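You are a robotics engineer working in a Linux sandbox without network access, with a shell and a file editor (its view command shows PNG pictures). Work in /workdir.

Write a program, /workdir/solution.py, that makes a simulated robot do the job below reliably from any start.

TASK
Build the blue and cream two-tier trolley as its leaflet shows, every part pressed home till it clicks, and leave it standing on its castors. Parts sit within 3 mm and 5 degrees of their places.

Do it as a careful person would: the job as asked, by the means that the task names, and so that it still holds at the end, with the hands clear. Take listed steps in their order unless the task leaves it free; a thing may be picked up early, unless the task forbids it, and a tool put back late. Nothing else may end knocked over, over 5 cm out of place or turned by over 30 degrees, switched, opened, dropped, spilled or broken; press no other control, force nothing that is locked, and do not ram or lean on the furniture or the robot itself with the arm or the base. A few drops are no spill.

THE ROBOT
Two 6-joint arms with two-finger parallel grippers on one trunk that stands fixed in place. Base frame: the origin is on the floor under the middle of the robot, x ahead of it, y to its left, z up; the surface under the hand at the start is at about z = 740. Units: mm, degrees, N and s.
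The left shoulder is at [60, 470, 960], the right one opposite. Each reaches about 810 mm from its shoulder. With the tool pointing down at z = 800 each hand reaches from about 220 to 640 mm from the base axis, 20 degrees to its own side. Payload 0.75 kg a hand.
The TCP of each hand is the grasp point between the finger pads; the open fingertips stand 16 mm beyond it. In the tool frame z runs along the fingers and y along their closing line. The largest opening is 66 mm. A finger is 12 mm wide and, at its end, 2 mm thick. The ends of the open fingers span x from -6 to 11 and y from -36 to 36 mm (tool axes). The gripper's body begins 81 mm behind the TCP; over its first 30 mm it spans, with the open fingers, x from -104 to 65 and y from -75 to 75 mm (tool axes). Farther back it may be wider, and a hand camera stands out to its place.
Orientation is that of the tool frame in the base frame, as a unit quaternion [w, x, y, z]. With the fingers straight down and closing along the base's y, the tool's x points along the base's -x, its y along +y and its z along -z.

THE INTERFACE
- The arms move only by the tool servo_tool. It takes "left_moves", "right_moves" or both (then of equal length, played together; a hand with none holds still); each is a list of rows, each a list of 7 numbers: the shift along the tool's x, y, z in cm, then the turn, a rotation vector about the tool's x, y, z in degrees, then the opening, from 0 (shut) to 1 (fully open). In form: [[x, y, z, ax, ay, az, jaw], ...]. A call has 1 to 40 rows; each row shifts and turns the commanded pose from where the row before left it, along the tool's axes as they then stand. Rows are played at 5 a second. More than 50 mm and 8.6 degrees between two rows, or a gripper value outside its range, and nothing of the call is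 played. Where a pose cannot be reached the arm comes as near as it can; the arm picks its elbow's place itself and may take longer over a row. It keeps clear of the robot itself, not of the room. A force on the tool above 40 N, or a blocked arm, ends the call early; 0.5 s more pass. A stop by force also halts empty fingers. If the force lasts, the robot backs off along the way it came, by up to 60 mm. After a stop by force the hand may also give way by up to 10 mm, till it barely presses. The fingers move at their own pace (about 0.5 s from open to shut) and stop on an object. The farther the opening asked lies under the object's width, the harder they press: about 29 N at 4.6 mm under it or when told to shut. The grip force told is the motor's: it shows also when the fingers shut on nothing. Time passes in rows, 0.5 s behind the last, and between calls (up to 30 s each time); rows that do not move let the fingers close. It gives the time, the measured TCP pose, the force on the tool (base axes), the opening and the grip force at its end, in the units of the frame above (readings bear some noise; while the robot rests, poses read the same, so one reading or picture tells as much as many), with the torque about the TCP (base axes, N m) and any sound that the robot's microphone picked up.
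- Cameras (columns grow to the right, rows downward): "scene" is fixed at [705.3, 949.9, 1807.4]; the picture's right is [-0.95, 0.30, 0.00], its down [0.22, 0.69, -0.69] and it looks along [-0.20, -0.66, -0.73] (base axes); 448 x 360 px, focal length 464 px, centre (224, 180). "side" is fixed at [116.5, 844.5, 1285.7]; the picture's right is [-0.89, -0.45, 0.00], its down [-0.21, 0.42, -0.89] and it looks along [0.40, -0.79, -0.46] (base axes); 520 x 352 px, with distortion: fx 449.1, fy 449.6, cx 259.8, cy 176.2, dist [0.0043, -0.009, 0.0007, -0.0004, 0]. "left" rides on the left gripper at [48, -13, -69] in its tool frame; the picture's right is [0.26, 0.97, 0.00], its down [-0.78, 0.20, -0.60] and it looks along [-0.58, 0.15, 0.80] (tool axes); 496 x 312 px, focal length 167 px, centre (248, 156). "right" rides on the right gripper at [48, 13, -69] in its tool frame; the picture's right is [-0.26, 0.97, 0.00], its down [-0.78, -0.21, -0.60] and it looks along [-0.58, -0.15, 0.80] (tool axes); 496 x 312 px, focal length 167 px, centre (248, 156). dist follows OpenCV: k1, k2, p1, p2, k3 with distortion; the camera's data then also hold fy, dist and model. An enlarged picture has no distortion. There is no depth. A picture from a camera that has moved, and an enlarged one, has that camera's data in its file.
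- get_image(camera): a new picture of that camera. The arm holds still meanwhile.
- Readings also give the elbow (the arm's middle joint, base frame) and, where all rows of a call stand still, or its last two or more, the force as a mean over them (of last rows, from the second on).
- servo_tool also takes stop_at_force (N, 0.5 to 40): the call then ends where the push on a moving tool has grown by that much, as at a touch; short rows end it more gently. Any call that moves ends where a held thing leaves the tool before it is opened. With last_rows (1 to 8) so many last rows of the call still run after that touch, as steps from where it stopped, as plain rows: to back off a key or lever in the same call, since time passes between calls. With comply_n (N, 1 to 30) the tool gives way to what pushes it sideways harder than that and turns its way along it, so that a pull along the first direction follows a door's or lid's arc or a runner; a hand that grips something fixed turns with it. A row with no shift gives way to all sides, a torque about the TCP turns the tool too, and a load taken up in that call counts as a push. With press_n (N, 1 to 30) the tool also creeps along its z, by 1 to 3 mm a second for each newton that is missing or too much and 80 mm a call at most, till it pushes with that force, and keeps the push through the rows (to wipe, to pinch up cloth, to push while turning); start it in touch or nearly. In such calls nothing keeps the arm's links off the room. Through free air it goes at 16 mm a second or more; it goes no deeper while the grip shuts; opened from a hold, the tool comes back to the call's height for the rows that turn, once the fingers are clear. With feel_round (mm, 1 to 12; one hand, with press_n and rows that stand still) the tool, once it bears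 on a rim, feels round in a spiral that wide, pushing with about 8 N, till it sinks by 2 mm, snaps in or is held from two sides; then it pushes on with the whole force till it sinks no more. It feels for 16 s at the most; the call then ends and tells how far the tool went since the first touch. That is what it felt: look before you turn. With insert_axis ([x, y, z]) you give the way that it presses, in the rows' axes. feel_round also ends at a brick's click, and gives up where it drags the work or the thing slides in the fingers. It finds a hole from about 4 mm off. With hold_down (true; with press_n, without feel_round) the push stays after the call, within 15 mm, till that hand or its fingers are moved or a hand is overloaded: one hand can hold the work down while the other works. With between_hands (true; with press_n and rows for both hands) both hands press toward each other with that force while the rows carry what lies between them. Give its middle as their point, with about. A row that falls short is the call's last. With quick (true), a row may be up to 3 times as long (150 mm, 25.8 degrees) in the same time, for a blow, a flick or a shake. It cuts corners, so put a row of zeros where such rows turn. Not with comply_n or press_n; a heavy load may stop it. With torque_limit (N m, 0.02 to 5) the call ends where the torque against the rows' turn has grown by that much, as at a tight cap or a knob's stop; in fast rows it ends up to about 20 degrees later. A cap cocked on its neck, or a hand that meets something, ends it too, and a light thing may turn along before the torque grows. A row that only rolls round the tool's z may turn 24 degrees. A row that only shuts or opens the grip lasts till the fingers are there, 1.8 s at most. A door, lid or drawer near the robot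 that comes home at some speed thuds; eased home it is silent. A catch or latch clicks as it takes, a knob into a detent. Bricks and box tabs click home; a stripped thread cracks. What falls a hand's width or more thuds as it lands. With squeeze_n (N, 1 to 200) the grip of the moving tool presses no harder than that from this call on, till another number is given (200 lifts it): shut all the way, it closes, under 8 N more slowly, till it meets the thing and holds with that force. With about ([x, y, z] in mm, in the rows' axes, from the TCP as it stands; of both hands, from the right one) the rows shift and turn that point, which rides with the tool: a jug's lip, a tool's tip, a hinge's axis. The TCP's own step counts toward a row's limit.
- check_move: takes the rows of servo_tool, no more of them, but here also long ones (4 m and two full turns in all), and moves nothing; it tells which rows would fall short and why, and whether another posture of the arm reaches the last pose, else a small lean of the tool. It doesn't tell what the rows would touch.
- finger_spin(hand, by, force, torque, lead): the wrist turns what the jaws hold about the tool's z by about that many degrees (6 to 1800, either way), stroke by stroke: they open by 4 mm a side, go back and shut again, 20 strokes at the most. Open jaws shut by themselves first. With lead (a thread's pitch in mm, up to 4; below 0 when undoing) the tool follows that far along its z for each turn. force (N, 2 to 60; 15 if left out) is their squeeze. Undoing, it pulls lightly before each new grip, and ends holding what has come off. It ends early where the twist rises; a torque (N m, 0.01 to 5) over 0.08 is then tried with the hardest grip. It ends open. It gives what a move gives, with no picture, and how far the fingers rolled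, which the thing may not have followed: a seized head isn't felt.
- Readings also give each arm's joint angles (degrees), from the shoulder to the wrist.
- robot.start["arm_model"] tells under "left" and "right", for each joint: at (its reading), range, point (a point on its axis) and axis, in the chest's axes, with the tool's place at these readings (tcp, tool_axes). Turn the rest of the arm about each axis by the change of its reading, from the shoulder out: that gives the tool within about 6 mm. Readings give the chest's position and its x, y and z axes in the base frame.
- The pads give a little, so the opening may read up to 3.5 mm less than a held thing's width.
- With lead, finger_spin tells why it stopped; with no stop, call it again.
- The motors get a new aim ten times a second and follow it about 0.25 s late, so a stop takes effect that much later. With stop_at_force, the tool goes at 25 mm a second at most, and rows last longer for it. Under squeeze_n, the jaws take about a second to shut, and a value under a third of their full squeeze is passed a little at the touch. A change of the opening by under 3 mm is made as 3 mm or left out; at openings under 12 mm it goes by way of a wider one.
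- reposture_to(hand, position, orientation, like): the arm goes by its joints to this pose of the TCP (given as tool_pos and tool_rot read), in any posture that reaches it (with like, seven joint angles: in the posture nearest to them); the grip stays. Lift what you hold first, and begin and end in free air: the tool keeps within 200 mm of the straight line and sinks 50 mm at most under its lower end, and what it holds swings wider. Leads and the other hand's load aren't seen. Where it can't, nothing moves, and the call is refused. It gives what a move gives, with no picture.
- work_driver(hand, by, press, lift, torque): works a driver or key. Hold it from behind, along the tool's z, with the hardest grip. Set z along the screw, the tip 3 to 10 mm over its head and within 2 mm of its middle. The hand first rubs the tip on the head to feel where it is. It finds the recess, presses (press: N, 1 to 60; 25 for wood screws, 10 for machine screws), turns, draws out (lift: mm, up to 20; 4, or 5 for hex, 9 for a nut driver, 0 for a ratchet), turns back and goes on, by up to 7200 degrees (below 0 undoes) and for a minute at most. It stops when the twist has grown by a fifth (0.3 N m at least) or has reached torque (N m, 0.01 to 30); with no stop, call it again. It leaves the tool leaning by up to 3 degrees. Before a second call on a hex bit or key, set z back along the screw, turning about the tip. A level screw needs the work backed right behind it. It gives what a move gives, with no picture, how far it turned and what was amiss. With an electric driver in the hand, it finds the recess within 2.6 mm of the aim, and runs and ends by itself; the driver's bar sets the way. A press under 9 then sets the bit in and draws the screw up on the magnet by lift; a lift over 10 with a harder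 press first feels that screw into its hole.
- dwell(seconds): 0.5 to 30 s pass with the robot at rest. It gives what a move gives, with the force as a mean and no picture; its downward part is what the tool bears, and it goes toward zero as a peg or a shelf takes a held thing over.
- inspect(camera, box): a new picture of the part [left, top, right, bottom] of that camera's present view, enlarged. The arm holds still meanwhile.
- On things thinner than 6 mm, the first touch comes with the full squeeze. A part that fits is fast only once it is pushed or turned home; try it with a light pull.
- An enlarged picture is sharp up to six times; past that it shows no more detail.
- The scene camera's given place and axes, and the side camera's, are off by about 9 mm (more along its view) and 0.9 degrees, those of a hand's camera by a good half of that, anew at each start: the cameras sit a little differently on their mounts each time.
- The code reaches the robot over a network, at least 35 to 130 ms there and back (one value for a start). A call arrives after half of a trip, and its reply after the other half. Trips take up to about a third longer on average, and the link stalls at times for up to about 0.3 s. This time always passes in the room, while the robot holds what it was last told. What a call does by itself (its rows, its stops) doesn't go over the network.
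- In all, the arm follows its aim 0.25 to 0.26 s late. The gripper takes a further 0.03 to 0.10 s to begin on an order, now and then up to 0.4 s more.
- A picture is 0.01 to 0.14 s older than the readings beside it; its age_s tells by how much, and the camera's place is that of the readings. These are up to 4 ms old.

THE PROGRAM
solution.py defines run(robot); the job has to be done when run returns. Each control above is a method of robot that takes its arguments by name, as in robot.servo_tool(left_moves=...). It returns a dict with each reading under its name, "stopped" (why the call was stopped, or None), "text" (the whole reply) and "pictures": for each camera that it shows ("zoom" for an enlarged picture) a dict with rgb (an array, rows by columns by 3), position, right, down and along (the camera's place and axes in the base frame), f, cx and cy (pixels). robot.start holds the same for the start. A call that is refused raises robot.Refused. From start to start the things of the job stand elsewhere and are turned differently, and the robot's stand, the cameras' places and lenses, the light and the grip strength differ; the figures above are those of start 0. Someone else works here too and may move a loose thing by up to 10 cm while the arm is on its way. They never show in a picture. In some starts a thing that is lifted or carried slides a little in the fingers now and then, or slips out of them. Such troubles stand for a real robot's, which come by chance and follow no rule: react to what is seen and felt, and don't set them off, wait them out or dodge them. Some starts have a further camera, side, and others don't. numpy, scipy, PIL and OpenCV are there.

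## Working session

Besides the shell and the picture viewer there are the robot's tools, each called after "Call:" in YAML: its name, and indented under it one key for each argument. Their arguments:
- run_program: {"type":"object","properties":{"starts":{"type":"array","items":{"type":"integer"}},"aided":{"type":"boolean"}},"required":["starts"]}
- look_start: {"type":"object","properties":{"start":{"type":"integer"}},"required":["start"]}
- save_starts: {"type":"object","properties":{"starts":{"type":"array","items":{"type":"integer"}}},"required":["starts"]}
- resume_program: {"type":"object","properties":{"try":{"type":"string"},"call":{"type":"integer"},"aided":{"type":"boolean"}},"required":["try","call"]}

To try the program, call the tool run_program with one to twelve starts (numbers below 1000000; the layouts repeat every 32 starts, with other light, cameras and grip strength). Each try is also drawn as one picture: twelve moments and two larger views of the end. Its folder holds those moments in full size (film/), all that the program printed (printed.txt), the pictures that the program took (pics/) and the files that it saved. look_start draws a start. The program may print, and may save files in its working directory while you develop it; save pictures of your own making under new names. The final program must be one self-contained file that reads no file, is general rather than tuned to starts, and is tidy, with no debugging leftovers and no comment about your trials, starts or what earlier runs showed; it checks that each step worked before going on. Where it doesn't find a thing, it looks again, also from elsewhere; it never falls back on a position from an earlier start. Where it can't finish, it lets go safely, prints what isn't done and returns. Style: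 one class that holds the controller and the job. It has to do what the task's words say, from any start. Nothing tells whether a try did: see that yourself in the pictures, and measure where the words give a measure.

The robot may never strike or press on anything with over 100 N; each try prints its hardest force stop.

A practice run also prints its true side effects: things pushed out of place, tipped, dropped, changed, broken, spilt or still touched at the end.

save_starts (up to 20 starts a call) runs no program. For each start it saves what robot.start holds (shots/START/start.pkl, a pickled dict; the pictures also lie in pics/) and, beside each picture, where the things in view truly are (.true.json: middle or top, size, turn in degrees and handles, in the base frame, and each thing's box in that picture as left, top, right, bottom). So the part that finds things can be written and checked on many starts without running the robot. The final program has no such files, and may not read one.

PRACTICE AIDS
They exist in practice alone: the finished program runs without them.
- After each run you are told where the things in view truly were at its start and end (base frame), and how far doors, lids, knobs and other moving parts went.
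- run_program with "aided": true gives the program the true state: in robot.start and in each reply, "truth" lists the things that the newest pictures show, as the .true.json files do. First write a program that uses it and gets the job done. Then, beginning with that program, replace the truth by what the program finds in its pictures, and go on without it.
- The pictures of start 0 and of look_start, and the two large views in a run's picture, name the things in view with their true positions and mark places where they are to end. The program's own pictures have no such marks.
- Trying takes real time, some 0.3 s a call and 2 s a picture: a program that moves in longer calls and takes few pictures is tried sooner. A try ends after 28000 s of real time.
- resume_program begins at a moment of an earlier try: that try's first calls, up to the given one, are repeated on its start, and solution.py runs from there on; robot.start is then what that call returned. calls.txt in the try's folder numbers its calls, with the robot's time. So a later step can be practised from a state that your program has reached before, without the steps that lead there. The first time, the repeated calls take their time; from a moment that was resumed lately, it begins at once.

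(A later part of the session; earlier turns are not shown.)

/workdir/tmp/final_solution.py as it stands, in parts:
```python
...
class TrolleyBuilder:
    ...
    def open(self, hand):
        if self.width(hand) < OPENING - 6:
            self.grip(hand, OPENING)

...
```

View /workdir/runs/077_start211/film.png

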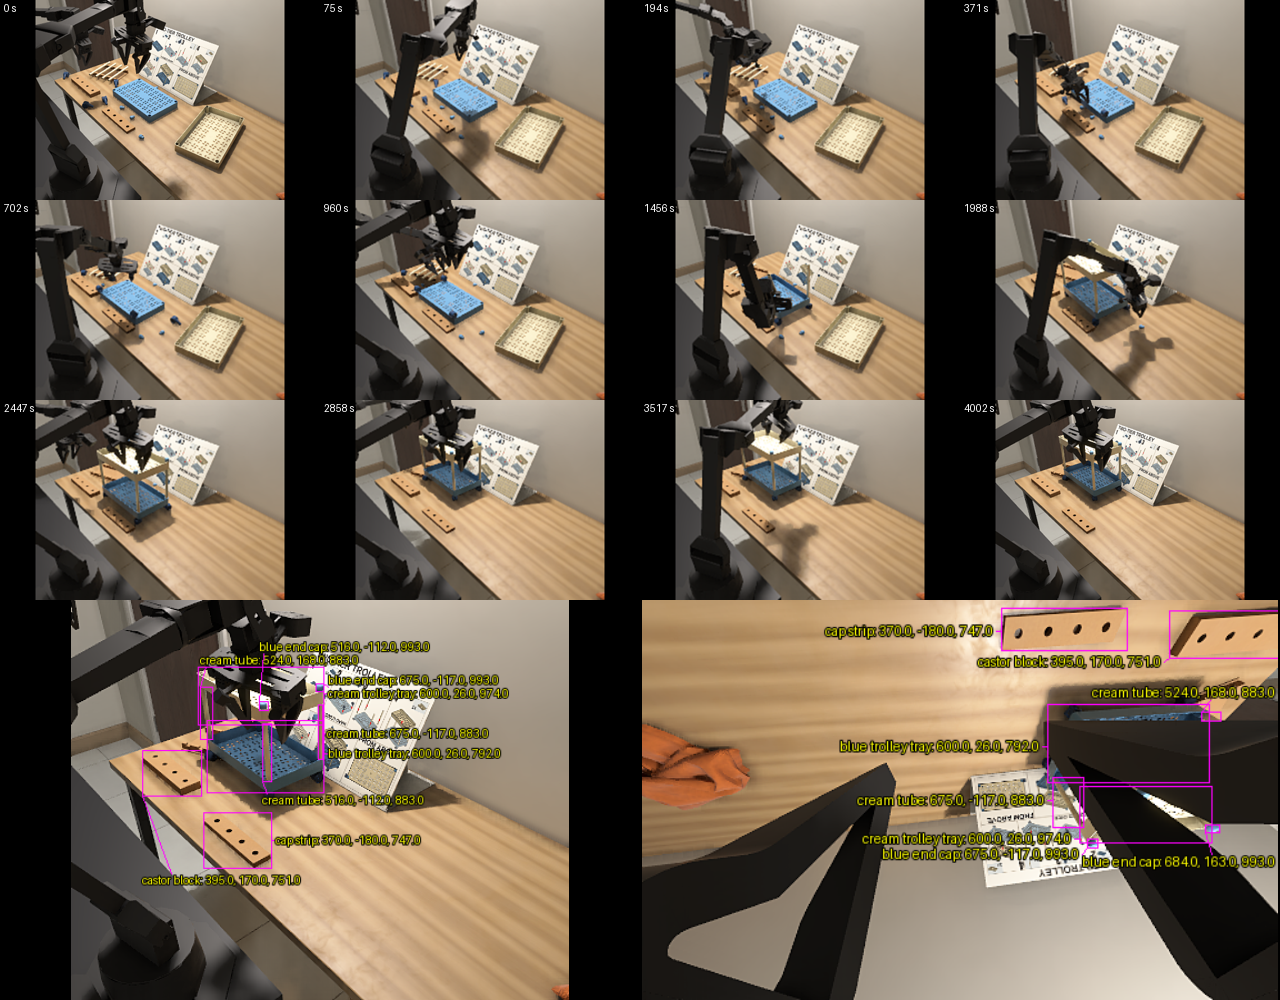

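View /workdir/runs/077_start212/film.png

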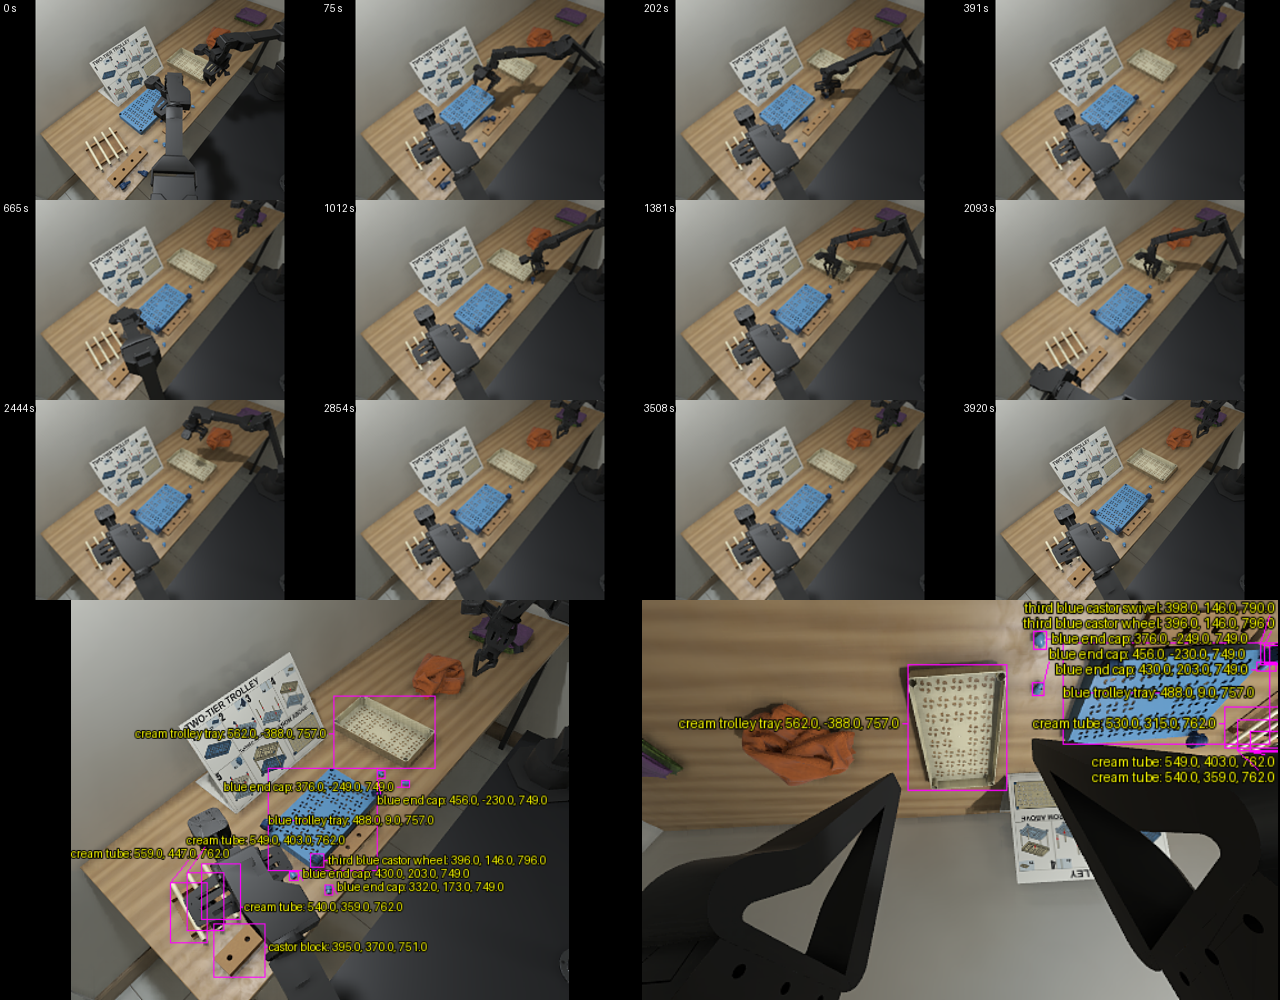

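```bash
cd /workdir && sed -n 108,503p src/60_survey.py
```

```text
    def ground(self, tray):
        """The height of a tray's floor; without a tray, of the table."""
        return self.trays[tray][2, 3] + FLOOR * (self.trays[tray][2, 2] > 0) if tray else TABLE

    def bearer(self, point):
        """The name of the tray whose floor is under a point, if any."""
        under = [name for name, T in self.trays.items()
                 if point[2] > self.ground(name) and (np.abs(place(inv(T), point))[:2] < TRAY[:2] / 2).all()]
        return max(under, key=self.ground, default=None)

    def screens(self, tray):
        """The names of the trolley's solids that may hide what lies on a tray, or on the table."""
        return [name for name in self.solids if name.startswith(tray + " ")] if tray else self.trolley()

    def note(self, *what):
        pass

    # ------------------------------------------------------------ the table from above

    def layers(self, views, plane, extent, hide=()):
        """The views laid on a plane at 2 mm a pixel; nan where one doesn't show the plane well."""
        u, v = np.meshgrid(*(np.arange(-e, e, 2.0) for e in extent))
        points, result = place(plane, np.stack([u, v, 0 * u], -1)), []
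        for view in views:
            marked = Record(**{**vars(view), "rgb": np.dstack([view.rgb, self.covered(view, hide)]).astype(np.float32)})
            image, seen = rectify(marked, plane, extent, 0.5)
            sight = view.T[:3, 3] - points
            seen &= (image[..., 3] == 0) & (sight @ plane[:3, 2] > 0.55 * norm(sight))
            result.append(np.where(seen[..., None], image[..., :3], np.float32(np.nan)))
        return np.array(result), points

    def chart(self, views, height, hide=()):
        """The table from above, sharp at a height: the median of the views, and each pixel's place."""
        layers, points = self.layers(views, shift([500, 0, TABLE + height]), (300, 760), hide)
        count = np.isfinite(layers[..., 0]).sum(0)
        median = np.take_along_axis(np.sort(layers, 0), (np.maximum(count, 1) - 1)[None, ..., None] // 2, 0)[0]
        return Record(rgb=np.nan_to_num(median), points=points, count=count)

    def scan(self, again=0):
        """Pictures of the whole table from above; each time again from other places."""
        views = []
        for hand in HANDS:
            self.open_hand(hand)
            for x, y in ((340, 100), (340, 380), (560, 450), (600, 200)):
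                target = np.array([x, y * SIDE[hand], TABLE]) + min(again, 1) * self.random.normal(size=3) * [40, 60, 0]
                views.append(self.look(hand, target, 300, ignore=self.solids))
            self.park(hand)
        return [view for view in views if view]

    def open_hand(self, hand):
        if self.width(hand) < OPENING - 6:
            self.grip(hand, OPENING)

    def find_leaflet(self, views):
        """Puts the leaflet, which stands behind the blue tray, among the solids."""
        chart, tray = self.chart(views, 0, ["blue"]), self.trays["blue"][:3, 3]
        red, green, _ = hues(chart.rgb, 0.5)
        paper = ((np.abs(red) < 0.1) & (np.abs(green) < 0.16) & (chart.count > 0)).astype(np.uint8)
        paper = cv2.morphologyEx(paper, cv2.MORPH_OPEN, np.ones((9, 4))) > 0
        paper &= (chart.points[..., 0] > tray[0]) & (np.abs(chart.points[..., 1] - tray[1]) < 160)
        rows = np.flatnonzero(paper.any(1))
        if len(rows) < 40:
            return
        x, y, _ = chart.points[rows, paper.argmax(1)[rows]].T
        a, b = fit(lambda p: x - np.median(x) - p[0] - p[1] * (y - tray[1]) / 100, [0, 0], [0, 0], (30, 10, 5, 3, 3))
        foot = frame(about(2, -np.degrees(np.arctan(b / 100))), [np.median(x) + a - 2, tray[1], TABLE])
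        along = np.arange(-350, 350, 2.0)
        u, v = ((place(foot, np.c_[0 * along + 10, along, 0 * along]) - chart.points[0, 0])[:, :2] / 2).astype(int).T
        wood = np.convolve(red[np.clip(v, 0, len(red) - 1), np.clip(u, 0, red.shape[1] - 1)] > 0.13, np.ones(7), "same") > 6
        low, high = along[wood & (along < -100)].max(initial=-350), along[wood & (along > 100)].min(initial=350)
        foot = foot @ shift(Y * (low + high) / 2)

        def blur(lean):
            face = foot @ turn(1, lean - 90) @ shift(X * 90)
            light = self.layers(views, face, (70, 140))[0].sum(-1)
            light = light[np.isfinite(light).mean((1, 2)) > 0.1]
            light /= np.nanmedian(light, (1, 2), keepdims=True)
            return np.nanmean(np.abs(light[:, None] - light))

        lean = min(range(4, 36, 2), key=blur) - 2
        self.solids["leaflet"] = box(foot @ turn(1, lean) @ shift([100, 0, 170]), [200, high - low, 340])
        self.note("leaflet", foot[:3, 3], heading(foot[:3, 0]), high - low, lean)

    def find_blocks(self, views):
        """Puts the wooden blocks among the solids; each shows a row of four holes."""
        for name, (pitch, size) in BLOCKS.items():
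            chart = self.chart(views, size[2], ["rest", "rail 55", "rail -55"])
            red, _, light = hues(chart.rgb, 1.2)
            dark = 1 - light / cv2.morphologyEx(light, cv2.MORPH_CLOSE, np.ones((11, 11)))
            dark *= cv2.erode((red > 0.12).astype(np.uint8), np.ones((9, 9)))
            dark = np.minimum(dark, 0.3)

            def holes(yaw):
                spots = sum(bar(4, 4, yaw, 60, (k * pitch / 2, 0)) for k in (-1.5, -0.5, 0.5, 1.5))
                ground = bar(size[0] / 2 - 4, size[1] / 2 - 4, yaw, 60)
                return spots / spots.sum() - 2 * ground / ground.sum()

            score, yaw = best_turns(dark, holes, range(0, 180, 3))
            at = np.unravel_index(score.argmax(), score.shape)
            self.note(name, score[at], chart.points[at], yaw[at])
            if score[at] > 0.06:
                self.solids[name] = box(frame(about(2, yaw[at]), chart.points[at] - Z * size[2] / 2), np.add(size, 3))

    def find_tubes(self, views):
        """Poses of the tubes that lie level on their rest or on the table, the clearest first."""
        def kernel(yaw):
            core = bar(TUBE_LENGTH / 2, 5, yaw, 54)
            rim = bar(TUBE_LENGTH / 2 + 12, 15, yaw, 54) - bar(TUBE_LENGTH / 2 + 2, 8, yaw, 54)
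            return core / core.sum() - 1.5 * rim / rim.sum()

        charts = [self.chart(views, height, self.trolley() + ["cream", "leaflet"]) for height in TUBE_HEIGHTS]
        creams = [np.float32((creamness(chart.rgb) + 1) / 2 * (chart.count > 0)) for chart in charts]
        score, yaw = map(np.array, zip(*(best_turns(cream, kernel, range(-90, 90, 2)) for cream in creams)))
        points, tubes = np.array([chart.points for chart in charts]), []
        score[self.inland(points) < 20] = 0
        if "rest" in self.solids:
            score[np.equal(box_distance(self.solids["rest"], points) < 20, [[[False]], [[True]]])] *= 0.8
        while score.max() > 0.45 and len(tubes) + len(self.fitted["tube"]) < 4:
            at = np.unravel_index(score.argmax(), score.shape)
            T = frame(about(2, yaw[at]) @ about(1, 90), points[at])
            self.note("tube", score[at], points[at], yaw[at])
            score[box_distance(box(T, [60, 30, 310]), points) < 0] = 0
            tubes.append(T @ shift(-MIDDLE["tube"]))
        return tubes

    def find_stray_tubes(self, views):
        """Poses that tubes may have, however they lie: rows of points that look thin and cream from all sides."""
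        points = np.float32(np.mgrid[self.front:740:3.5, -620:560:3.5, TABLE + 2:TABLE + 100:4].reshape(3, -1).T)
        votes, seen = np.zeros((2, len(points)))
        for view in views:
            light = hues(view.rgb)[2]
            thin = (creamness(view.rgb, 0.065) > 0) & (light > 1.1 * cv2.morphologyEx(light, cv2.MORPH_OPEN, np.ones((17, 17))))
            thin = cv2.morphologyEx(np.uint8(thin), cv2.MORPH_OPEN, np.ones((3, 3))) > 0
            clear = ~self.covered(view, [name for name in self.trolley() if name != "blue"] + ["cream", "leaflet"])
            clear &= thin | ~self.covered(view, ["blue"])
            u, v = np.clip(project(view, points) + 1, 0, IMAGE_SIZE + 1).astype(int).T
            votes += np.pad(thin & clear, 1)[v, u]
            seen += np.pad(clear, 1)[v, u]
        worth = np.where(votes > 1, 2.5 * votes - 1.5 * seen, 0)
        points, worth, tubes = points[worth > 0], worth[worth > 0], []
        while len(tubes) < 3 and (T := find_rod(points, worth, self.random)) is not None:
            self.note("stray", place(T, MIDDLE["tube"]), heading(T[:3, 2]), slope(T))
            apart = box_distance(part_box("tube", T), points) > 20
            points, worth, tubes = points[apart], worth[apart], tubes + [T]
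        return tubes

    def list_tubes(self, tubes):
        """Lists those of the tubes that aren't known yet, and puts the rest that bears them among the solids."""
        for T in tubes:
            if all(box_distance(self.solids[name], place(T, MIDDLE["tube"])) > 15 for name in self.loose("tube")):
                self.register("tube", place(T, MIDDLE["tube"]), T)
        borne = np.array([T for T in tubes if T[2, 3] == TABLE + TUBE_HEIGHTS[0]])
        if len(borne) < 2:
            return
        middles, known = place(borne, MIDDLE["tube"]), self.solids.get("rest")
        rest = frame(about(2, heading(borne[0, :3, 2])), [*middles[0, :2], TABLE])
        offsets = place(inv(rest), middles)[:, :2]
        offsets = offsets[(np.abs(offsets) < [25, 3.4 * TUBE_PITCH]).all(1)]
        rest, spare = rest @ shift([*(offsets.min(0) + offsets.max(0)) / 2, 0]), 3 * TUBE_PITCH - np.ptp(offsets[:, 1])
        if spare < 2.5 * TUBE_PITCH and (known is None or 204 + spare < 2 * known.half[1]
                                         or (np.abs(place(inv(known.T), middles))[:, :2].min(0) > [25, known.half[1]]).any()):
            self.solids["rest"] = box(rest, [150, 184 + spare, 8])
            for x in (55, -55):
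                self.solids[f"rail {x}"] = box(rest @ shift(X * x), [21, 184 + spare, 48])

    def find_cream_tray(self, views):
        """Looks for the cream tray on the table. True if it was found."""
        chart = self.chart(views, 10, ["blue", "leaflet"])
        cream = cv2.blur(creamness(chart.rgb) * (chart.count > 0), (70, 70))
        for _ in range(3):
            point = chart.points[np.unravel_index(cream.argmax(), cream.shape)]
            if self.locate_tray("cream", shift([*point[:2], TABLE]), self.nearer(point)):
                return True
            cream[norm(chart.points - point) < 150] = -1
        return False

    def refind_cream_tray(self):
        seen = self.locate_tray("cream", self.trays["cream"], self.nearer(self.trays["cream"][:3, 3]))
        self.expect(seen or self.find_cream_tray(self.scan(1)), "the cream tray is not to be seen")

    def find_blue_things(self, views, tray=None):
        """Lists the small blue things on the table, or on a tray, that aren't known yet, with a guess at their kind."""
        hide = self.screens(tray) + self.measured() + ["cream", "leaflet"] * (tray is None)
        chart = self.chart(views, self.ground(tray) - TABLE + 10, hide)
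        known = [part.point for part in self.parts.values() if part.T is None]
        blue = ((navyness if tray == "blue" else blueness)(chart.rgb) > 0) & (chart.points[..., 0] > self.front)
        count, labels = cv2.connectedComponents(cv2.morphologyEx(np.uint8(blue), cv2.MORPH_OPEN, np.ones((3, 3))))
        for blob in (labels == label for label in range(1, count)):
            area, light = 4 * blob.sum(), np.median(chart.rgb[blob][:, 1])
            point = chart.points[blob].mean(0)
            if 100 < area < 5000 and self.bearer(point) == tray and all(norm(point - other) > 20 for other in known):
                self.register("castor" if area > 6.5 * light and len(self.fitted["castor"]) < 4 else "cap", point)
                self.note("thing", tray, point, area, light)

    def search_trays(self):
        """Looks for small parts that have fallen into the cream tray or onto the upturned blue one."""
        for name in ["cream"] + ["blue"] * int(self.trays["blue"][2, 2] < 0):
            middle = self.trays[name][:3, 3]
            self.park(OTHER[self.nearer(middle)])
            self.find_blue_things(self.look_round(3, self.nearer(middle), middle, 260, ignore=self.solids), name)

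    def find_table(self, views):
        """Finds the table's front and left edges, and keeps places well within them."""
        chart = self.chart(views, 0)
        wood = cv2.morphologyEx((hues(chart.rgb, 1)[0] > 0.13).astype(np.uint8), cv2.MORPH_OPEN, np.ones((7, 7)))
        x, y = chart.points[0, :, 0], chart.points[:, 0, 1]
        self.front = np.median(x[wood[np.abs(y) < 300].argmax(1)])
        self.left = np.median(y[::-1][wood[::-1, (x > self.front + 10) & (x < self.front + 200)].argmax(0)])
        self.spots = flat(grid(np.arange(self.front + 35, 620, 10), np.arange(-400, self.left - 40, 10)).T, TABLE)
        self.note("table", self.front, self.left)

    def inland(self, points):
        """How far points lie within the table's front and left edges."""
        return np.minimum(points[..., 0] - self.front, self.left - points[..., 1])

    def register(self, kind, point, T=None):
        """Puts a loose part on the list and among the solids."""
        name = next(name for name in (f"part {i}" for i in range(999)) if name not in self.parts)
        self.parts[name] = Record(kind=kind, point=point, T=T)
        size = [44, 44, 104] if kind == "castor" else [24, 24, 40]
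        self.solids[name] = box(shift(point - 10 * Z), size) if T is None else part_box(kind, T)
        return name

    def forget(self, name):
        del self.parts[name], self.solids[name]

    def loose(self, kind):
        return [name for name, part in self.parts.items() if part.kind == kind]

    def measured(self):
        """The names of the castors and caps on the table whose pose is known."""
        return [name for name, part in self.parts.items() if part.kind != "tube" and part.T is not None]

    def survey(self):
        """Calibrates the arms and finds everything on the table."""
        views = self.calibrate() + self.scan()
        self.find_trolley()
        self.find_leaflet(views)
        self.expect(self.find_cream_tray(views) or self.find_cream_tray(self.scan(1)), "the cream tray is not to be seen")
        self.find_table(views)
        self.list_tubes(self.find_tubes(views))
        self.find_blocks(views)
        self.find_blue_things(views)
        self.site = self.choose_site()

    def take_stock(self):
        """Looks where the trolley and the loose parts now are."""
        self.find_trolley()
        self.park(*HANDS)
        if not self.stacked:
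            self.refind_cream_tray()
            self.park(*HANDS)
        views = self.scan(1)
        self.find_blue_things(views)
        self.list_tubes(self.find_tubes(views))

    def nearer(self, point):
        """The hand whose shoulder is nearer to a point."""
        return min(HANDS, key=lambda hand: norm(point - self.arms[hand].shoulder))

    def sight_tray(self, name, guess, hand):
        """Yields poses of a tray near the guess, as a hand sees its pattern from up to three sides."""
        floor, seen = shift(Z * FLOOR * (guess[2, 2] > 0)), []
        while len(seen) < 3 and (view := self.look(hand, guess[:3, 3], 230, ignore=[name, *self.parts], avoid=seen)):
            seen.append(view)
            found = find_pattern(view, guess @ floor)
            if found and len(found.points) > 35 and found.lead > 1:
                self.note("tray", name, len(found.points), found.T[:3, 3], found.T[:3, 2], heading(found.T[:3, 0]))
                yield found.T @ inv(floor)

    def locate_tray(self, name, guess, hand):
        """Measures a tray that lies level at about the guess. True if its pattern was seen so."""
        for T in self.sight_tray(name, guess, hand):
            if np.abs(place(T, SOCKETS)[:, 2] - guess[2, 3]).max() < 8:
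                self.set_tray(name, level(T, guess[2, 3]))
                return True
        return False

    def find_trolley(self):
        """Measures the trolley's top tray. If need be it looks around, and tries a bare tray either way up."""
        name = self.top()
        guesses = [self.trays[name]]
        if len(self.fitted["castor"]) == 4 and not self.fitted["tube"]:
            guesses = [level(T, TABLE + (CASTOR_HEIGHT if T[2, 2] > 0 else TRAY[2]))
                       for T in guesses[0] @ turn(0, np.array([0, 180]))]
        for aside, guess in product(([0, 0, 0], [0, -90, 0], [0, 90, 0], [-90, 0, 0]), guesses):
            hand = self.nearer(guess[:3, 3] + aside)
            self.park(OTHER[hand])
            if self.locate_tray(name, shift(aside) @ guess, hand):
                return
        raise RuntimeError("the trolley is not to be seen standing")

    # ------------------------------------------------------------ parts from close by

    def read(self, view, kind, point, hide=()):
        """Adds to a view what shows a part of that kind near a point."""
        tray = self.bearer(point)
        view.evidence = creamness(view.rgb, 0.052) if kind == "tube" else (navyness if tray == "blue" else partness)(view.rgb)
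        view.covered = self.covered(view, self.screens(tray) + list(hide))
        view.edges = edge_points(view.evidence, view.covered)
        return view

    def measure(self, name, hand):
        """Looks closely at a castor or cap. Its new name on the list, or None if nothing is there."""
        point = self.parts[name].point
        for _ in range(3):
            tray = self.bearer(point)
            views = (self.look_round(3, hand, point, 160, 120, ignore=[name, tray])
                     or self.look_round(3, hand, point, 160, 120, ignore=self.solids))
            self.forget(name)
            views = [self.read(view, "castor", point, self.measured()) for view in views]
            matches = [match_part(views, kind, point, self.ground(tray))
                       for kind in RESTS if views and len(self.fitted[kind]) < 4]
            matches = [found for found in matches if found and box_distance(self.solids["blue"], found.point) > 0]
            if not matches:
                return None
            best = max(matches, key=lambda found: (found.sure, found.area))
            self.note("examine", best.kind, best.sure, best.merit, best.point, best.T[:3, 2], best.T[:3, 1])
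            name, point = self.register(best.kind, best.point, best.T if best.sure else None), best.point
            if best.sure:
                self.find_blue_things(views, tray)
                return name
            if box_distance(self.solids["blue"], point) < 25:  # it may be the edge of the tray, if that has moved
                self.locate_tray(self.top(), self.trays[self.top()], hand)
        self.forget(name)
        return None

    def examine(self, name, hand):
        """Measures a castor or cap and its neighbours, by that hand if it is near enough. Returns as measure does."""
        if norm(self.parts[name].point - self.arms[hand].shoulder) > 680:
            hand = self.nearer(self.parts[name].point)
        self.park(OTHER[hand])
        name = self.measure(name, hand)
        for other, part in list(self.parts.items()) if name else ():
            if part.T is None and norm(part.point - self.parts[name].point) < 70:
                self.measure(other, hand)
        return name

    def awkwardness(self, name):
        """How often a part has been found out of reach where it lies."""
        return sum(norm(self.parts[name].point - point) < 15 for point in self.awkward)

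    def find(self, kind, hand):
        """The name of a castor or cap, as near to that hand as there is one, freshly measured."""
        def trouble(name):
            point = self.parts[name].point
            return norm(point - self.arms[hand].shoulder) + 500 * bool(self.bearer(point)) + 1000 * self.awkwardness(name)

        for again in range(4):
            for _ in range(12):
                names = [name for name, part in self.parts.items() if part.kind == kind or again and part.T is None]
                if not names:
                    break
                name = self.examine(min(names, key=trouble), hand)
                if name and self.parts[name].kind == kind:
                    return name
            for name in self.measured() if again else ():
                self.forget(name)
            self.find_blue_things(self.scan(again))
            if again:
                self.search_trays()
        raise LookupError(f"no further {kind} is to be found")

    def measure_tube(self, name):
        """Looks at a tube from above and from both sides. Its new name on the list, or None if it isn't there."""
        part, hand = self.parts[name], self.nearer(self.parts[name].point)
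        self.park(OTHER[hand])
        self.open_hand(hand)
        views = [self.look(hand, part.point, 250, direction=Z + aside * part.T[:3, 1], ignore=self.solids)
                 for aside in (0.7, 0, -0.7)]
        views = [self.read(view, "tube", part.point, ["cream"]) for view in views if view]
        self.forget(name)
        if not views:
            return None
        fits = [fit_outline(views, part.T @ shift(Y * aside), "tube", [0.3, 10, 10, 10, 0.1, 1], (5, 3, 2, 1.5))
                for aside in (0, -6, 6)]
        T = max(fits + [part.T], key=lambda T: agreement(views, T, "tube"))
        if agreement(views, T, "tube") < 0.65:
            strays = [T for T in self.find_stray_tubes(views) if norm(place(T, MIDDLE["tube"]) - part.point) < 70]
            T = max(strays + [T], key=lambda T: agreement(views, T, "tube") - 0.1 * any(T is stray for stray in strays))
        self.note("tube fit", agreement(views, T, "tube"), support(views, T, "tube"), place(T, MIDDLE["tube"]), place(T, MIDDLE["tube"]) - part.point, slope(T))
        point, inside = place(T, MIDDLE["tube"]), agreement(views, T, "tube")
        on_table = point[0] > self.front
        return self.register("tube", point, T) if on_table and inside > max(0.4, 0.6 - support(views, T, "tube")) else None

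    def find_tube(self):
        """The name of the loose tube that lies nearest to the trolley's site, freshly measured."""
        views = []
        for again in range(5):
            for name in sorted(self.loose("tube"), key=lambda name: norm(self.parts[name].point - self.site[:3, 3])):
                if name := self.measure_tube(name):
                    return name
            views += self.scan(again)
            self.list_tubes(self.find_tubes(views) + self.find_stray_tubes(views))
        raise LookupError("no further tube is to be found")
```

```bash
cd /workdir && ls runs/077_start212 runs/077_start212/film; cat tmp/pp2.py; ls runs/077_start212/pics | wc -l; ls runs/077_start212/pics | sed -n '200,210p'; awk '$2>760 && $2<1010' runs/077_start212/calls.txt | awk '{printf "%s:%s:%s ", $1,$2,substr($4,1,3)}' | fold -w 220; grep -v "^[0-9]* [0-9.]* s [a-z_]*$" runs/077_start212/calls.txt | head
```

```text
runs/077_start212:
calls.txt
film
film.png
pics
printed.txt
solution.py

runs/077_start212/film:
00_0s.png
01_75s.png
02_202s.png
03_391s.png
04_665s.png
05_1012s.png
06_1381s.png
07_2093s.png
08_2444s.png
09_2854s.png
10_3508s.png
11_3920s.png
import sys,glob,cv2,numpy as np,os
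run=sys.argv[1]; a,b=int(sys.argv[2]),int(sys.argv[3]); ims=[]
fs=sorted((f for f in glob.glob('/workdir/runs/%s/pics/*.png'%run) if a<=int(os.path.basename(f).split('_')[0])<=b),key=lambda f:int(os.path.basename(f).split('_')[0]))
for f in fs:
    im=cv2.imread(f); im=cv2.resize(im,(372,250))
    im=(255*(im/255.)**.7).astype(np.uint8); cv2.putText(im,f.split('/')[-1],(4,16),0,.55,(0,255,255),2); ims.append(im)
c=4
while len(ims)%c: ims.append(0*ims[0])
cv2.imwrite('/workdir/tmp/o.png',np.vstack([np.hstack(ims[i:i+c]) for i in range(0,len(ims),c)]))
1706
1217_zoom.png
1220_left.json
1220_left.png
1223_left.json
1223_left.png
1226_left.json
1226_left.png
1229_left.json
1229_left.png
1233_right.json
1233_right.png
521:760.6:dwe 522:760.7:ins 523:763.5:rep 524:764.6:dwe 525:764.8:ins 526:767.1:ser 527:769.1:rep 528:770.2:dwe 529:770.4:ins 530:773.7:ser 531:775.2:ser 532:776.4:ser 533:777.7:ser 534:778.9:ser 535:780.2:ser 536:781.4:
ser 537:784.1:ser 538:785.7:rep 539:787.0:ser 540:788.2:ser 541:789.0:rep 542:791.7:ser 543:793.7:rep 544:796.0:rep 545:797.1:dwe 546:797.3:get 547:799.5:rep 548:801.7:rep 549:802.9:dwe 550:803.0:get 551:805.3:rep 552:80
6.5:ser 553:808.5:rep 554:809.6:dwe 555:809.7:get 556:811.8:rep 557:812.9:dwe 558:813.1:get 559:815.4:rep 560:816.6:dwe 561:816.7:get 562:818.6:rep 563:819.7:dwe 564:819.9:get 565:822.2:rep 566:823.4:ser 567:825.5:rep 56
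8:826.6:dwe 569:826.8:get 570:828.3:rep 571:829.5:dwe 572:829.6:get 573:831.4:rep 574:832.5:dwe 575:832.7:get 576:834.2:rep 577:835.3:dwe 578:835.5:get 579:837.8:rep 580:842.1:rep 581:843.3:dwe 582:843.4:get 583:845.1:re
p 584:846.2:dwe 585:846.4:get 586:848.5:rep 587:849.7:dwe 588:849.8:get 589:852.0:rep 590:854.2:rep 591:855.4:dwe 592:855.5:get 593:857.8:rep 594:858.9:dwe 595:859.1:get 596:862.4:rep 597:863.5:dwe 598:863.6:get 599:866.
3:rep 600:867.5:dwe 601:867.6:ins 602:869.4:rep 603:870.6:dwe 604:870.7:ins 605:871.9:rep 606:873.3:rep 607:874.5:dwe 608:874.6:ins 609:877.8:rep 610:878.9:dwe 611:879.0:ins 612:880.7:rep 613:881.9:dwe 614:882.0:ins 615:
883.9:rep 616:885.1:dwe 617:885.2:ins 618:887.3:ser 619:892.2:rep 620:893.3:dwe 621:893.5:ins 622:896.7:ser 623:898.0:ser 624:899.4:ser 625:900.7:ser 626:901.9:ser 627:903.2:ser 628:904.4:ser 629:907.1:ser 630:909.3:rep 
631:910.6:ser 632:912.4:rep 633:915.5:ser 634:917.7:ser 635:919.0:ser 636:920.2:ser 637:921.5:ser 638:922.7:ser 639:924.0:ser 640:925.2:ser 641:926.7:ser 642:929.5:ser 643:931.8:rep 644:933.8:rep 645:936.2:ser 646:937.5:
ser 647:938.7:ser 648:940.0:ser 649:942.0:ser 650:943.7:ser 651:945.9:ser 652:947.6:rep 653:948.8:rep 654:951.1:rep 655:952.1:rep 656:953.2:dwe 657:953.4:ins 658:955.1:rep 659:956.2:dwe 660:956.4:ins 661:958.2:rep 662:95
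9.2:rep 663:960.3:dwe 664:960.5:ins 665:963.3:rep 666:964.5:dwe 667:964.6:ins 668:966.2:rep 669:967.4:dwe 670:967.5:ins 671:969.9:rep 672:971.0:dwe 673:971.2:ins 674:973.6:ser 675:975.3:rep 676:976.4:dwe 677:976.6:ins 67
8:979.8:ser 679:981.1:ser 680:982.5:ser 681:983.8:ser 682:985.0:ser 683:986.3:ser 684:987.5:ser 685:990.0:ser 686:992.1:rep 687:992.9:rep 688:995.5:rep 689:998.0:ser 690:999.3:ser 691:1001.3:ser 692:1002.6:ser 693:1004.8
:ser 694:1006.0:rep 695:1007.4:rep 696:1008.5:dwe 697:1008.6:ins 
```

```bash
cd /workdir && awk '$2>1006 && $2<1200' runs/077_start212/calls.txt | awk '{printf "%s:%s:%s ", $1,int($2),substr($4,1,3)}' | fold -w 220; ls runs/077_start212/pics/*.png | xargs -n1 basename | sort -n | awk -F_ '$1>640 && $1<860' | tr '\n' ' '; cat runs/077_start212/pics/1217_zoom.json | head -c 600
```

```text
695:1007:rep 696:1008:dwe 697:1008:ins 698:1011:rep 699:1012:dwe 700:1013:ins 701:1015:rep 702:1016:dwe 703:1016:ins 704:1018:ser 705:1020:rep 706:1021:dwe 707:1021:ins 708:1025:ser 709:1026:ser 710:1027:ser 711:1029:ser
 712:1030:ser 713:1032:ser 714:1034:rep 715:1035:rep 716:1037:ser 717:1039:rep 718:1043:ser 719:1045:ser 720:1046:ser 721:1048:ser 722:1051:ser 723:1053:rep 724:1055:rep 725:1057:rep 726:1058:dwe 727:1058:get 728:1060:re
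p 729:1061:dwe 730:1061:ins 731:1063:rep 732:1065:dwe 733:1065:ins 734:1067:rep 735:1070:ser 736:1071:ser 737:1072:ser 738:1073:ser 739:1075:ser 740:1076:ser 741:1080:ser 742:1081:rep 743:1082:ser 744:1083:ser 745:1084:r
ep 746:1086:ser 747:1088:ser 748:1090:ser 749:1092:rep 750:1093:dwe 751:1093:get 752:1095:rep 753:1096:dwe 754:1096:get 755:1098:rep 756:1099:dwe 757:1099:get 758:1101:rep 759:1102:dwe 760:1102:get 761:1104:rep 762:1105:
ser 763:1107:rep 764:1109:dwe 765:1109:get 766:1110:rep 767:1111:dwe 768:1112:get 769:1113:rep 770:1114:dwe 771:1114:get 772:1116:rep 773:1117:dwe 774:1117:get 775:1119:rep 776:1121:rep 777:1122:dwe 778:1123:ins 779:1124
:rep 780:1125:dwe 781:1125:ins 782:1127:rep 783:1128:rep 784:1129:rep 785:1130:dwe 786:1131:ins 787:1134:rep 788:1136:rep 789:1137:dwe 790:1138:ins 791:1139:rep 792:1140:dwe 793:1140:ins 794:1143:rep 795:1145:dwe 796:114
5:ins 797:1148:rep 798:1150:rep 799:1151:dwe 800:1152:ins 801:1155:rep 802:1156:dwe 803:1156:ins 804:1159:rep 805:1160:dwe 806:1160:ins 807:1166:rep 808:1168:rep 809:1169:dwe 810:1169:ins 811:1172:rep 812:1173:dwe 813:11
73:ins 814:1177:rep 815:1178:dwe 816:1178:ins 817:1180:rep 818:1182:dwe 819:1182:get 820:1183:rep 821:1185:dwe 822:1185:get 823:1187:rep 824:1188:dwe 825:1188:get 826:1189:rep 827:1190:dwe 828:1191:get 829:1193:rep 830:1
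197:rep 831:1198:dwe 832:1198:get 642_right.png 646_left.png 649_left.png 652_left.png 656_zoom.png 659_zoom.png 663_zoom.png 666_zoom.png 669_zoom.png 672_zoom.png 676_zoom.png 714_zoom.png 717_zoom.png 721_zoom.png 725_zoom.png 728_zoom.png 731_zoom.png 735_zoom.png 755_zoom.png 759_zoom.png 762_zoom.png 766_zoom.png 786_right.png 789_zoom.png 793_zoom.png 811_left.png 814_left.png 817_left.png 820_left.png 825_right.png 828_right.png 831_right.png 834_right.png 839_zoom.png 842_zoom.png 847_zoom.png 851_zoom.png 854_zoom.png 857_zoom.png {"position": [469.3, -332.0, 874.1], "right": [-0.6696, 0.5687, 0.4777], "down": [0.7054, 0.2857, 0.6486], "along": [0.2323, 0.7714, -0.5925], "f": 388.6, "cx": 244.5, "cy": 312.0, "age_s": 0.045}
```

```bash
cd /workdir && python3 tmp/pp2.py 077_start212 714 793
```

```text
(no output)
```

View /workdir/tmp/o.png

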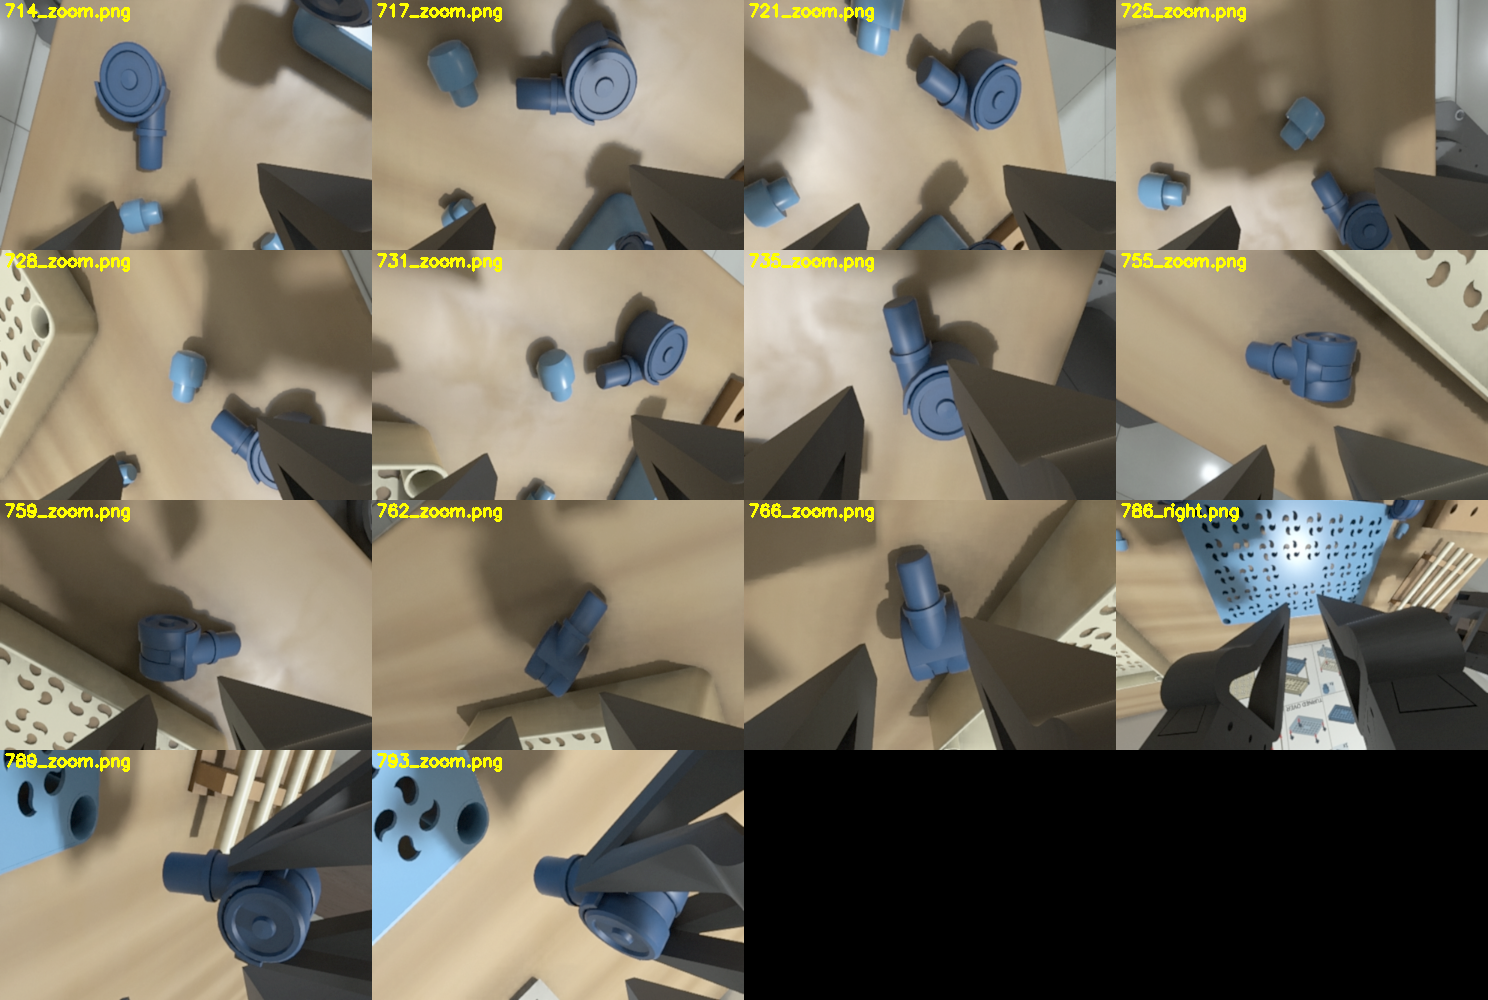

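```bash
cd /workdir && cat > tmp/pp3.py <<'E'
import sys,glob,cv2,numpy as np,os
run=sys.argv[1]; a,b=float(sys.argv[2]),float(sys.argv[3]); step=int(sys.argv[4]) if len(sys.argv)>4 else 1; ims=[]
fs=sorted(glob.glob('/workdir/runs/%s/pics/*.png'%run),key=lambda f:int(os.path.basename(f).split('_')[0]))
calls=[l.split() for l in open('/workdir/runs/%s/calls.txt'%run)]
calls=[c for c in calls if len(c)>3 and c[3] in('get_image','inspect')]
print(len(fs),len(calls),[os.path.basename(f) for f in fs[:6]])
fs=fs[len(fs)-len(calls):]
for f,c in [(f,c) for f,c in zip(fs,calls) if a<=float(c[1])<=b][::step]:
    im=cv2.imread(f); im=cv2.resize(im,(372,234))
    im=(255*(im/255.)**.7).astype(np.uint8); cv2.putText(im,'%s t%s %s'%(c[0],c[1],f.split('/')[-1][:-4]),(4,16),0,.5,(0,255,255),2); ims.append(im)
c=4
while len(ims)%c: ims.append(0*ims[0])
cv2.imwrite('/workdir/tmp/o.png',np.vstack([np.hstack(ims[i:i+c]) for i in range(0,len(ims),c)]))
E
python3 tmp/pp3.py 077_start212 1005 1100
```

```text
853 849 ['000_scene.png', '000_left.png', '000_right.png', '000_side.png', '003_left.png', '008_left.png']
```

View /workdir/tmp/o.png

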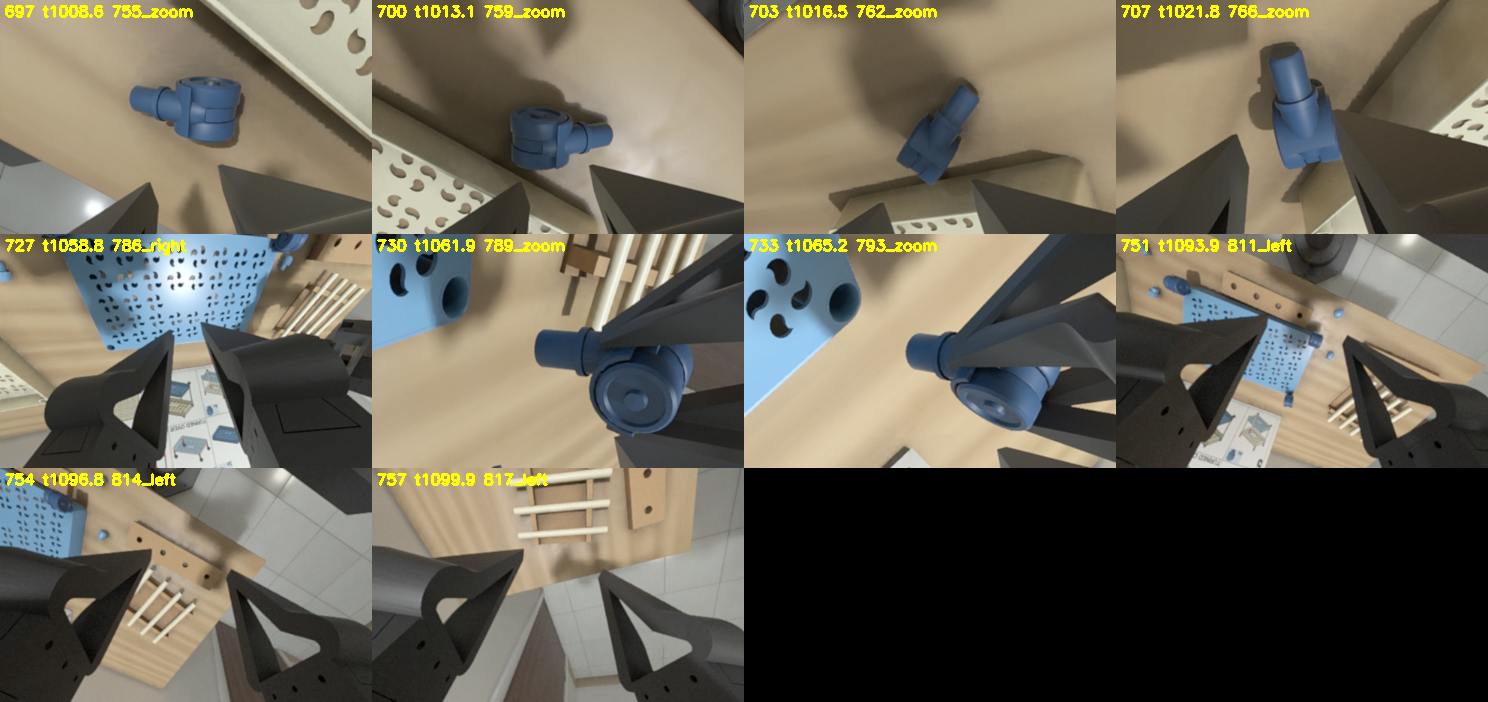

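```bash
cd /workdir && head -8 runs/077_start212/calls.txt; tail -3 runs/077_start212/calls.txt; wc -l runs/077_start212/calls.txt; ls runs/077_start212/pics/*.png | xargs -n1 basename | sort -n | tail -3; cat runs/077_start212/printed.txt
```

```text
1 1.4 s reposture_to
2 2.6 s dwell
3 2.7 s get_image
4 4.4 s reposture_to
5 6.5 s reposture_to
6 7.6 s dwell
7 7.8 s get_image
8 9.5 s reposture_to
3073 3916.2 s servo_tool
3074 3917.4 s servo_tool
3075 3919.6 s reposture_to
3075 runs/077_start212/calls.txt
3151_left.png
3154_left.png
3157_left.png
Trouble: the right hand lost its load or met something.
Trouble: no further castor is to be found.
Trouble: no further castor is to be found.
Trouble: no further castor is to be found.
Trouble: no further castor is to be found.
Trouble: no further castor is to be found.
Trouble: no further castor is to be found.
Trouble: no further castor is to be found.
Not done: castor 4, turning over, tube 1, tube 2, tube 3, tube 4, the cream tray, pressing it home, cap 1, cap 2, cap 3, cap 4, the last check.
```

```bash
cd /workdir && awk '$2>1195 && $2<1400' runs/077_start212/calls.txt | awk '{printf "%s:%s:%s ", $1,int($2),substr($4,1,3)}' | sed 's/ [0-9]*:[0-9]*:dwe//g' | fold -w 220; python3 tmp/pp3.py 077_start212 1100 1215
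```

```text
830:1197:rep 832:1198:get 833:1200:rep 835:1202:get 836:1203:rep 838:1204:get 839:1206:rep 841:1207:get 842:1209:rep 843:1212:rep 845:1213:get 846:1215:rep 848:1216:get 849:1218:rep 851:1219:get 852:1222:rep 853:1224:rep
 855:1225:get 856:1227:rep 858:1229:get 859:1232:rep 861:1234:get 862:1236:rep 863:1237:rep 865:1238:ins 866:1240:rep 868:1241:ins 869:1244:rep 870:1244:rep 872:1246:ins 873:1249:rep 875:1250:ins 876:1252:rep 878:1253:in
s 879:1256:rep 881:1257:ins 882:1260:rep 883:1262:rep 885:1263:ins 886:1265:rep 888:1267:ins 889:1269:rep 891:1270:ins 892:1273:rep 894:1275:ins 895:1276:rep 897:1278:ins 898:1279:rep 900:1281:ins 901:1283:rep 903:1285:g
et 904:1286:rep 906:1287:get 907:1289:rep 909:1291:get 910:1292:rep 912:1293:get 913:1295:rep 914:1297:rep 916:1298:get 917:1300:rep 919:1301:get 920:1304:rep 922:1305:get 923:1307:rep 925:1308:get 926:1310:rep 927:1313:
rep 929:1314:get 930:1316:rep 932:1317:get 933:1319:rep 935:1320:get 936:1323:rep 937:1325:rep 939:1326:get 940:1328:rep 942:1330:get 943:1333:rep 945:1335:get 946:1336:rep 947:1338:rep 949:1339:ins 950:1341:rep 952:1342
:ins 953:1344:rep 955:1345:ins 956:1348:rep 957:1349:rep 959:1350:ins 960:1352:rep 962:1354:ins 963:1357:rep 965:1358:ins 966:1361:rep 967:1363:rep 969:1364:ins 970:1366:rep 972:1367:ins 973:1370:rep 975:1371:ins 976:137
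4:rep 978:1375:ins 979:1377:rep 981:1379:ins 982:1380:rep 984:1381:ins 985:1384:rep 987:1386:get 988:1387:rep 990:1389:get 991:1390:rep 993:1391:get 994:1393:rep 996:1394:get 997:1397:rep 998:1399:rep 853 849 ['000_scene.png', '000_left.png', '000_right.png', '000_side.png', '003_left.png', '008_left.png']
```

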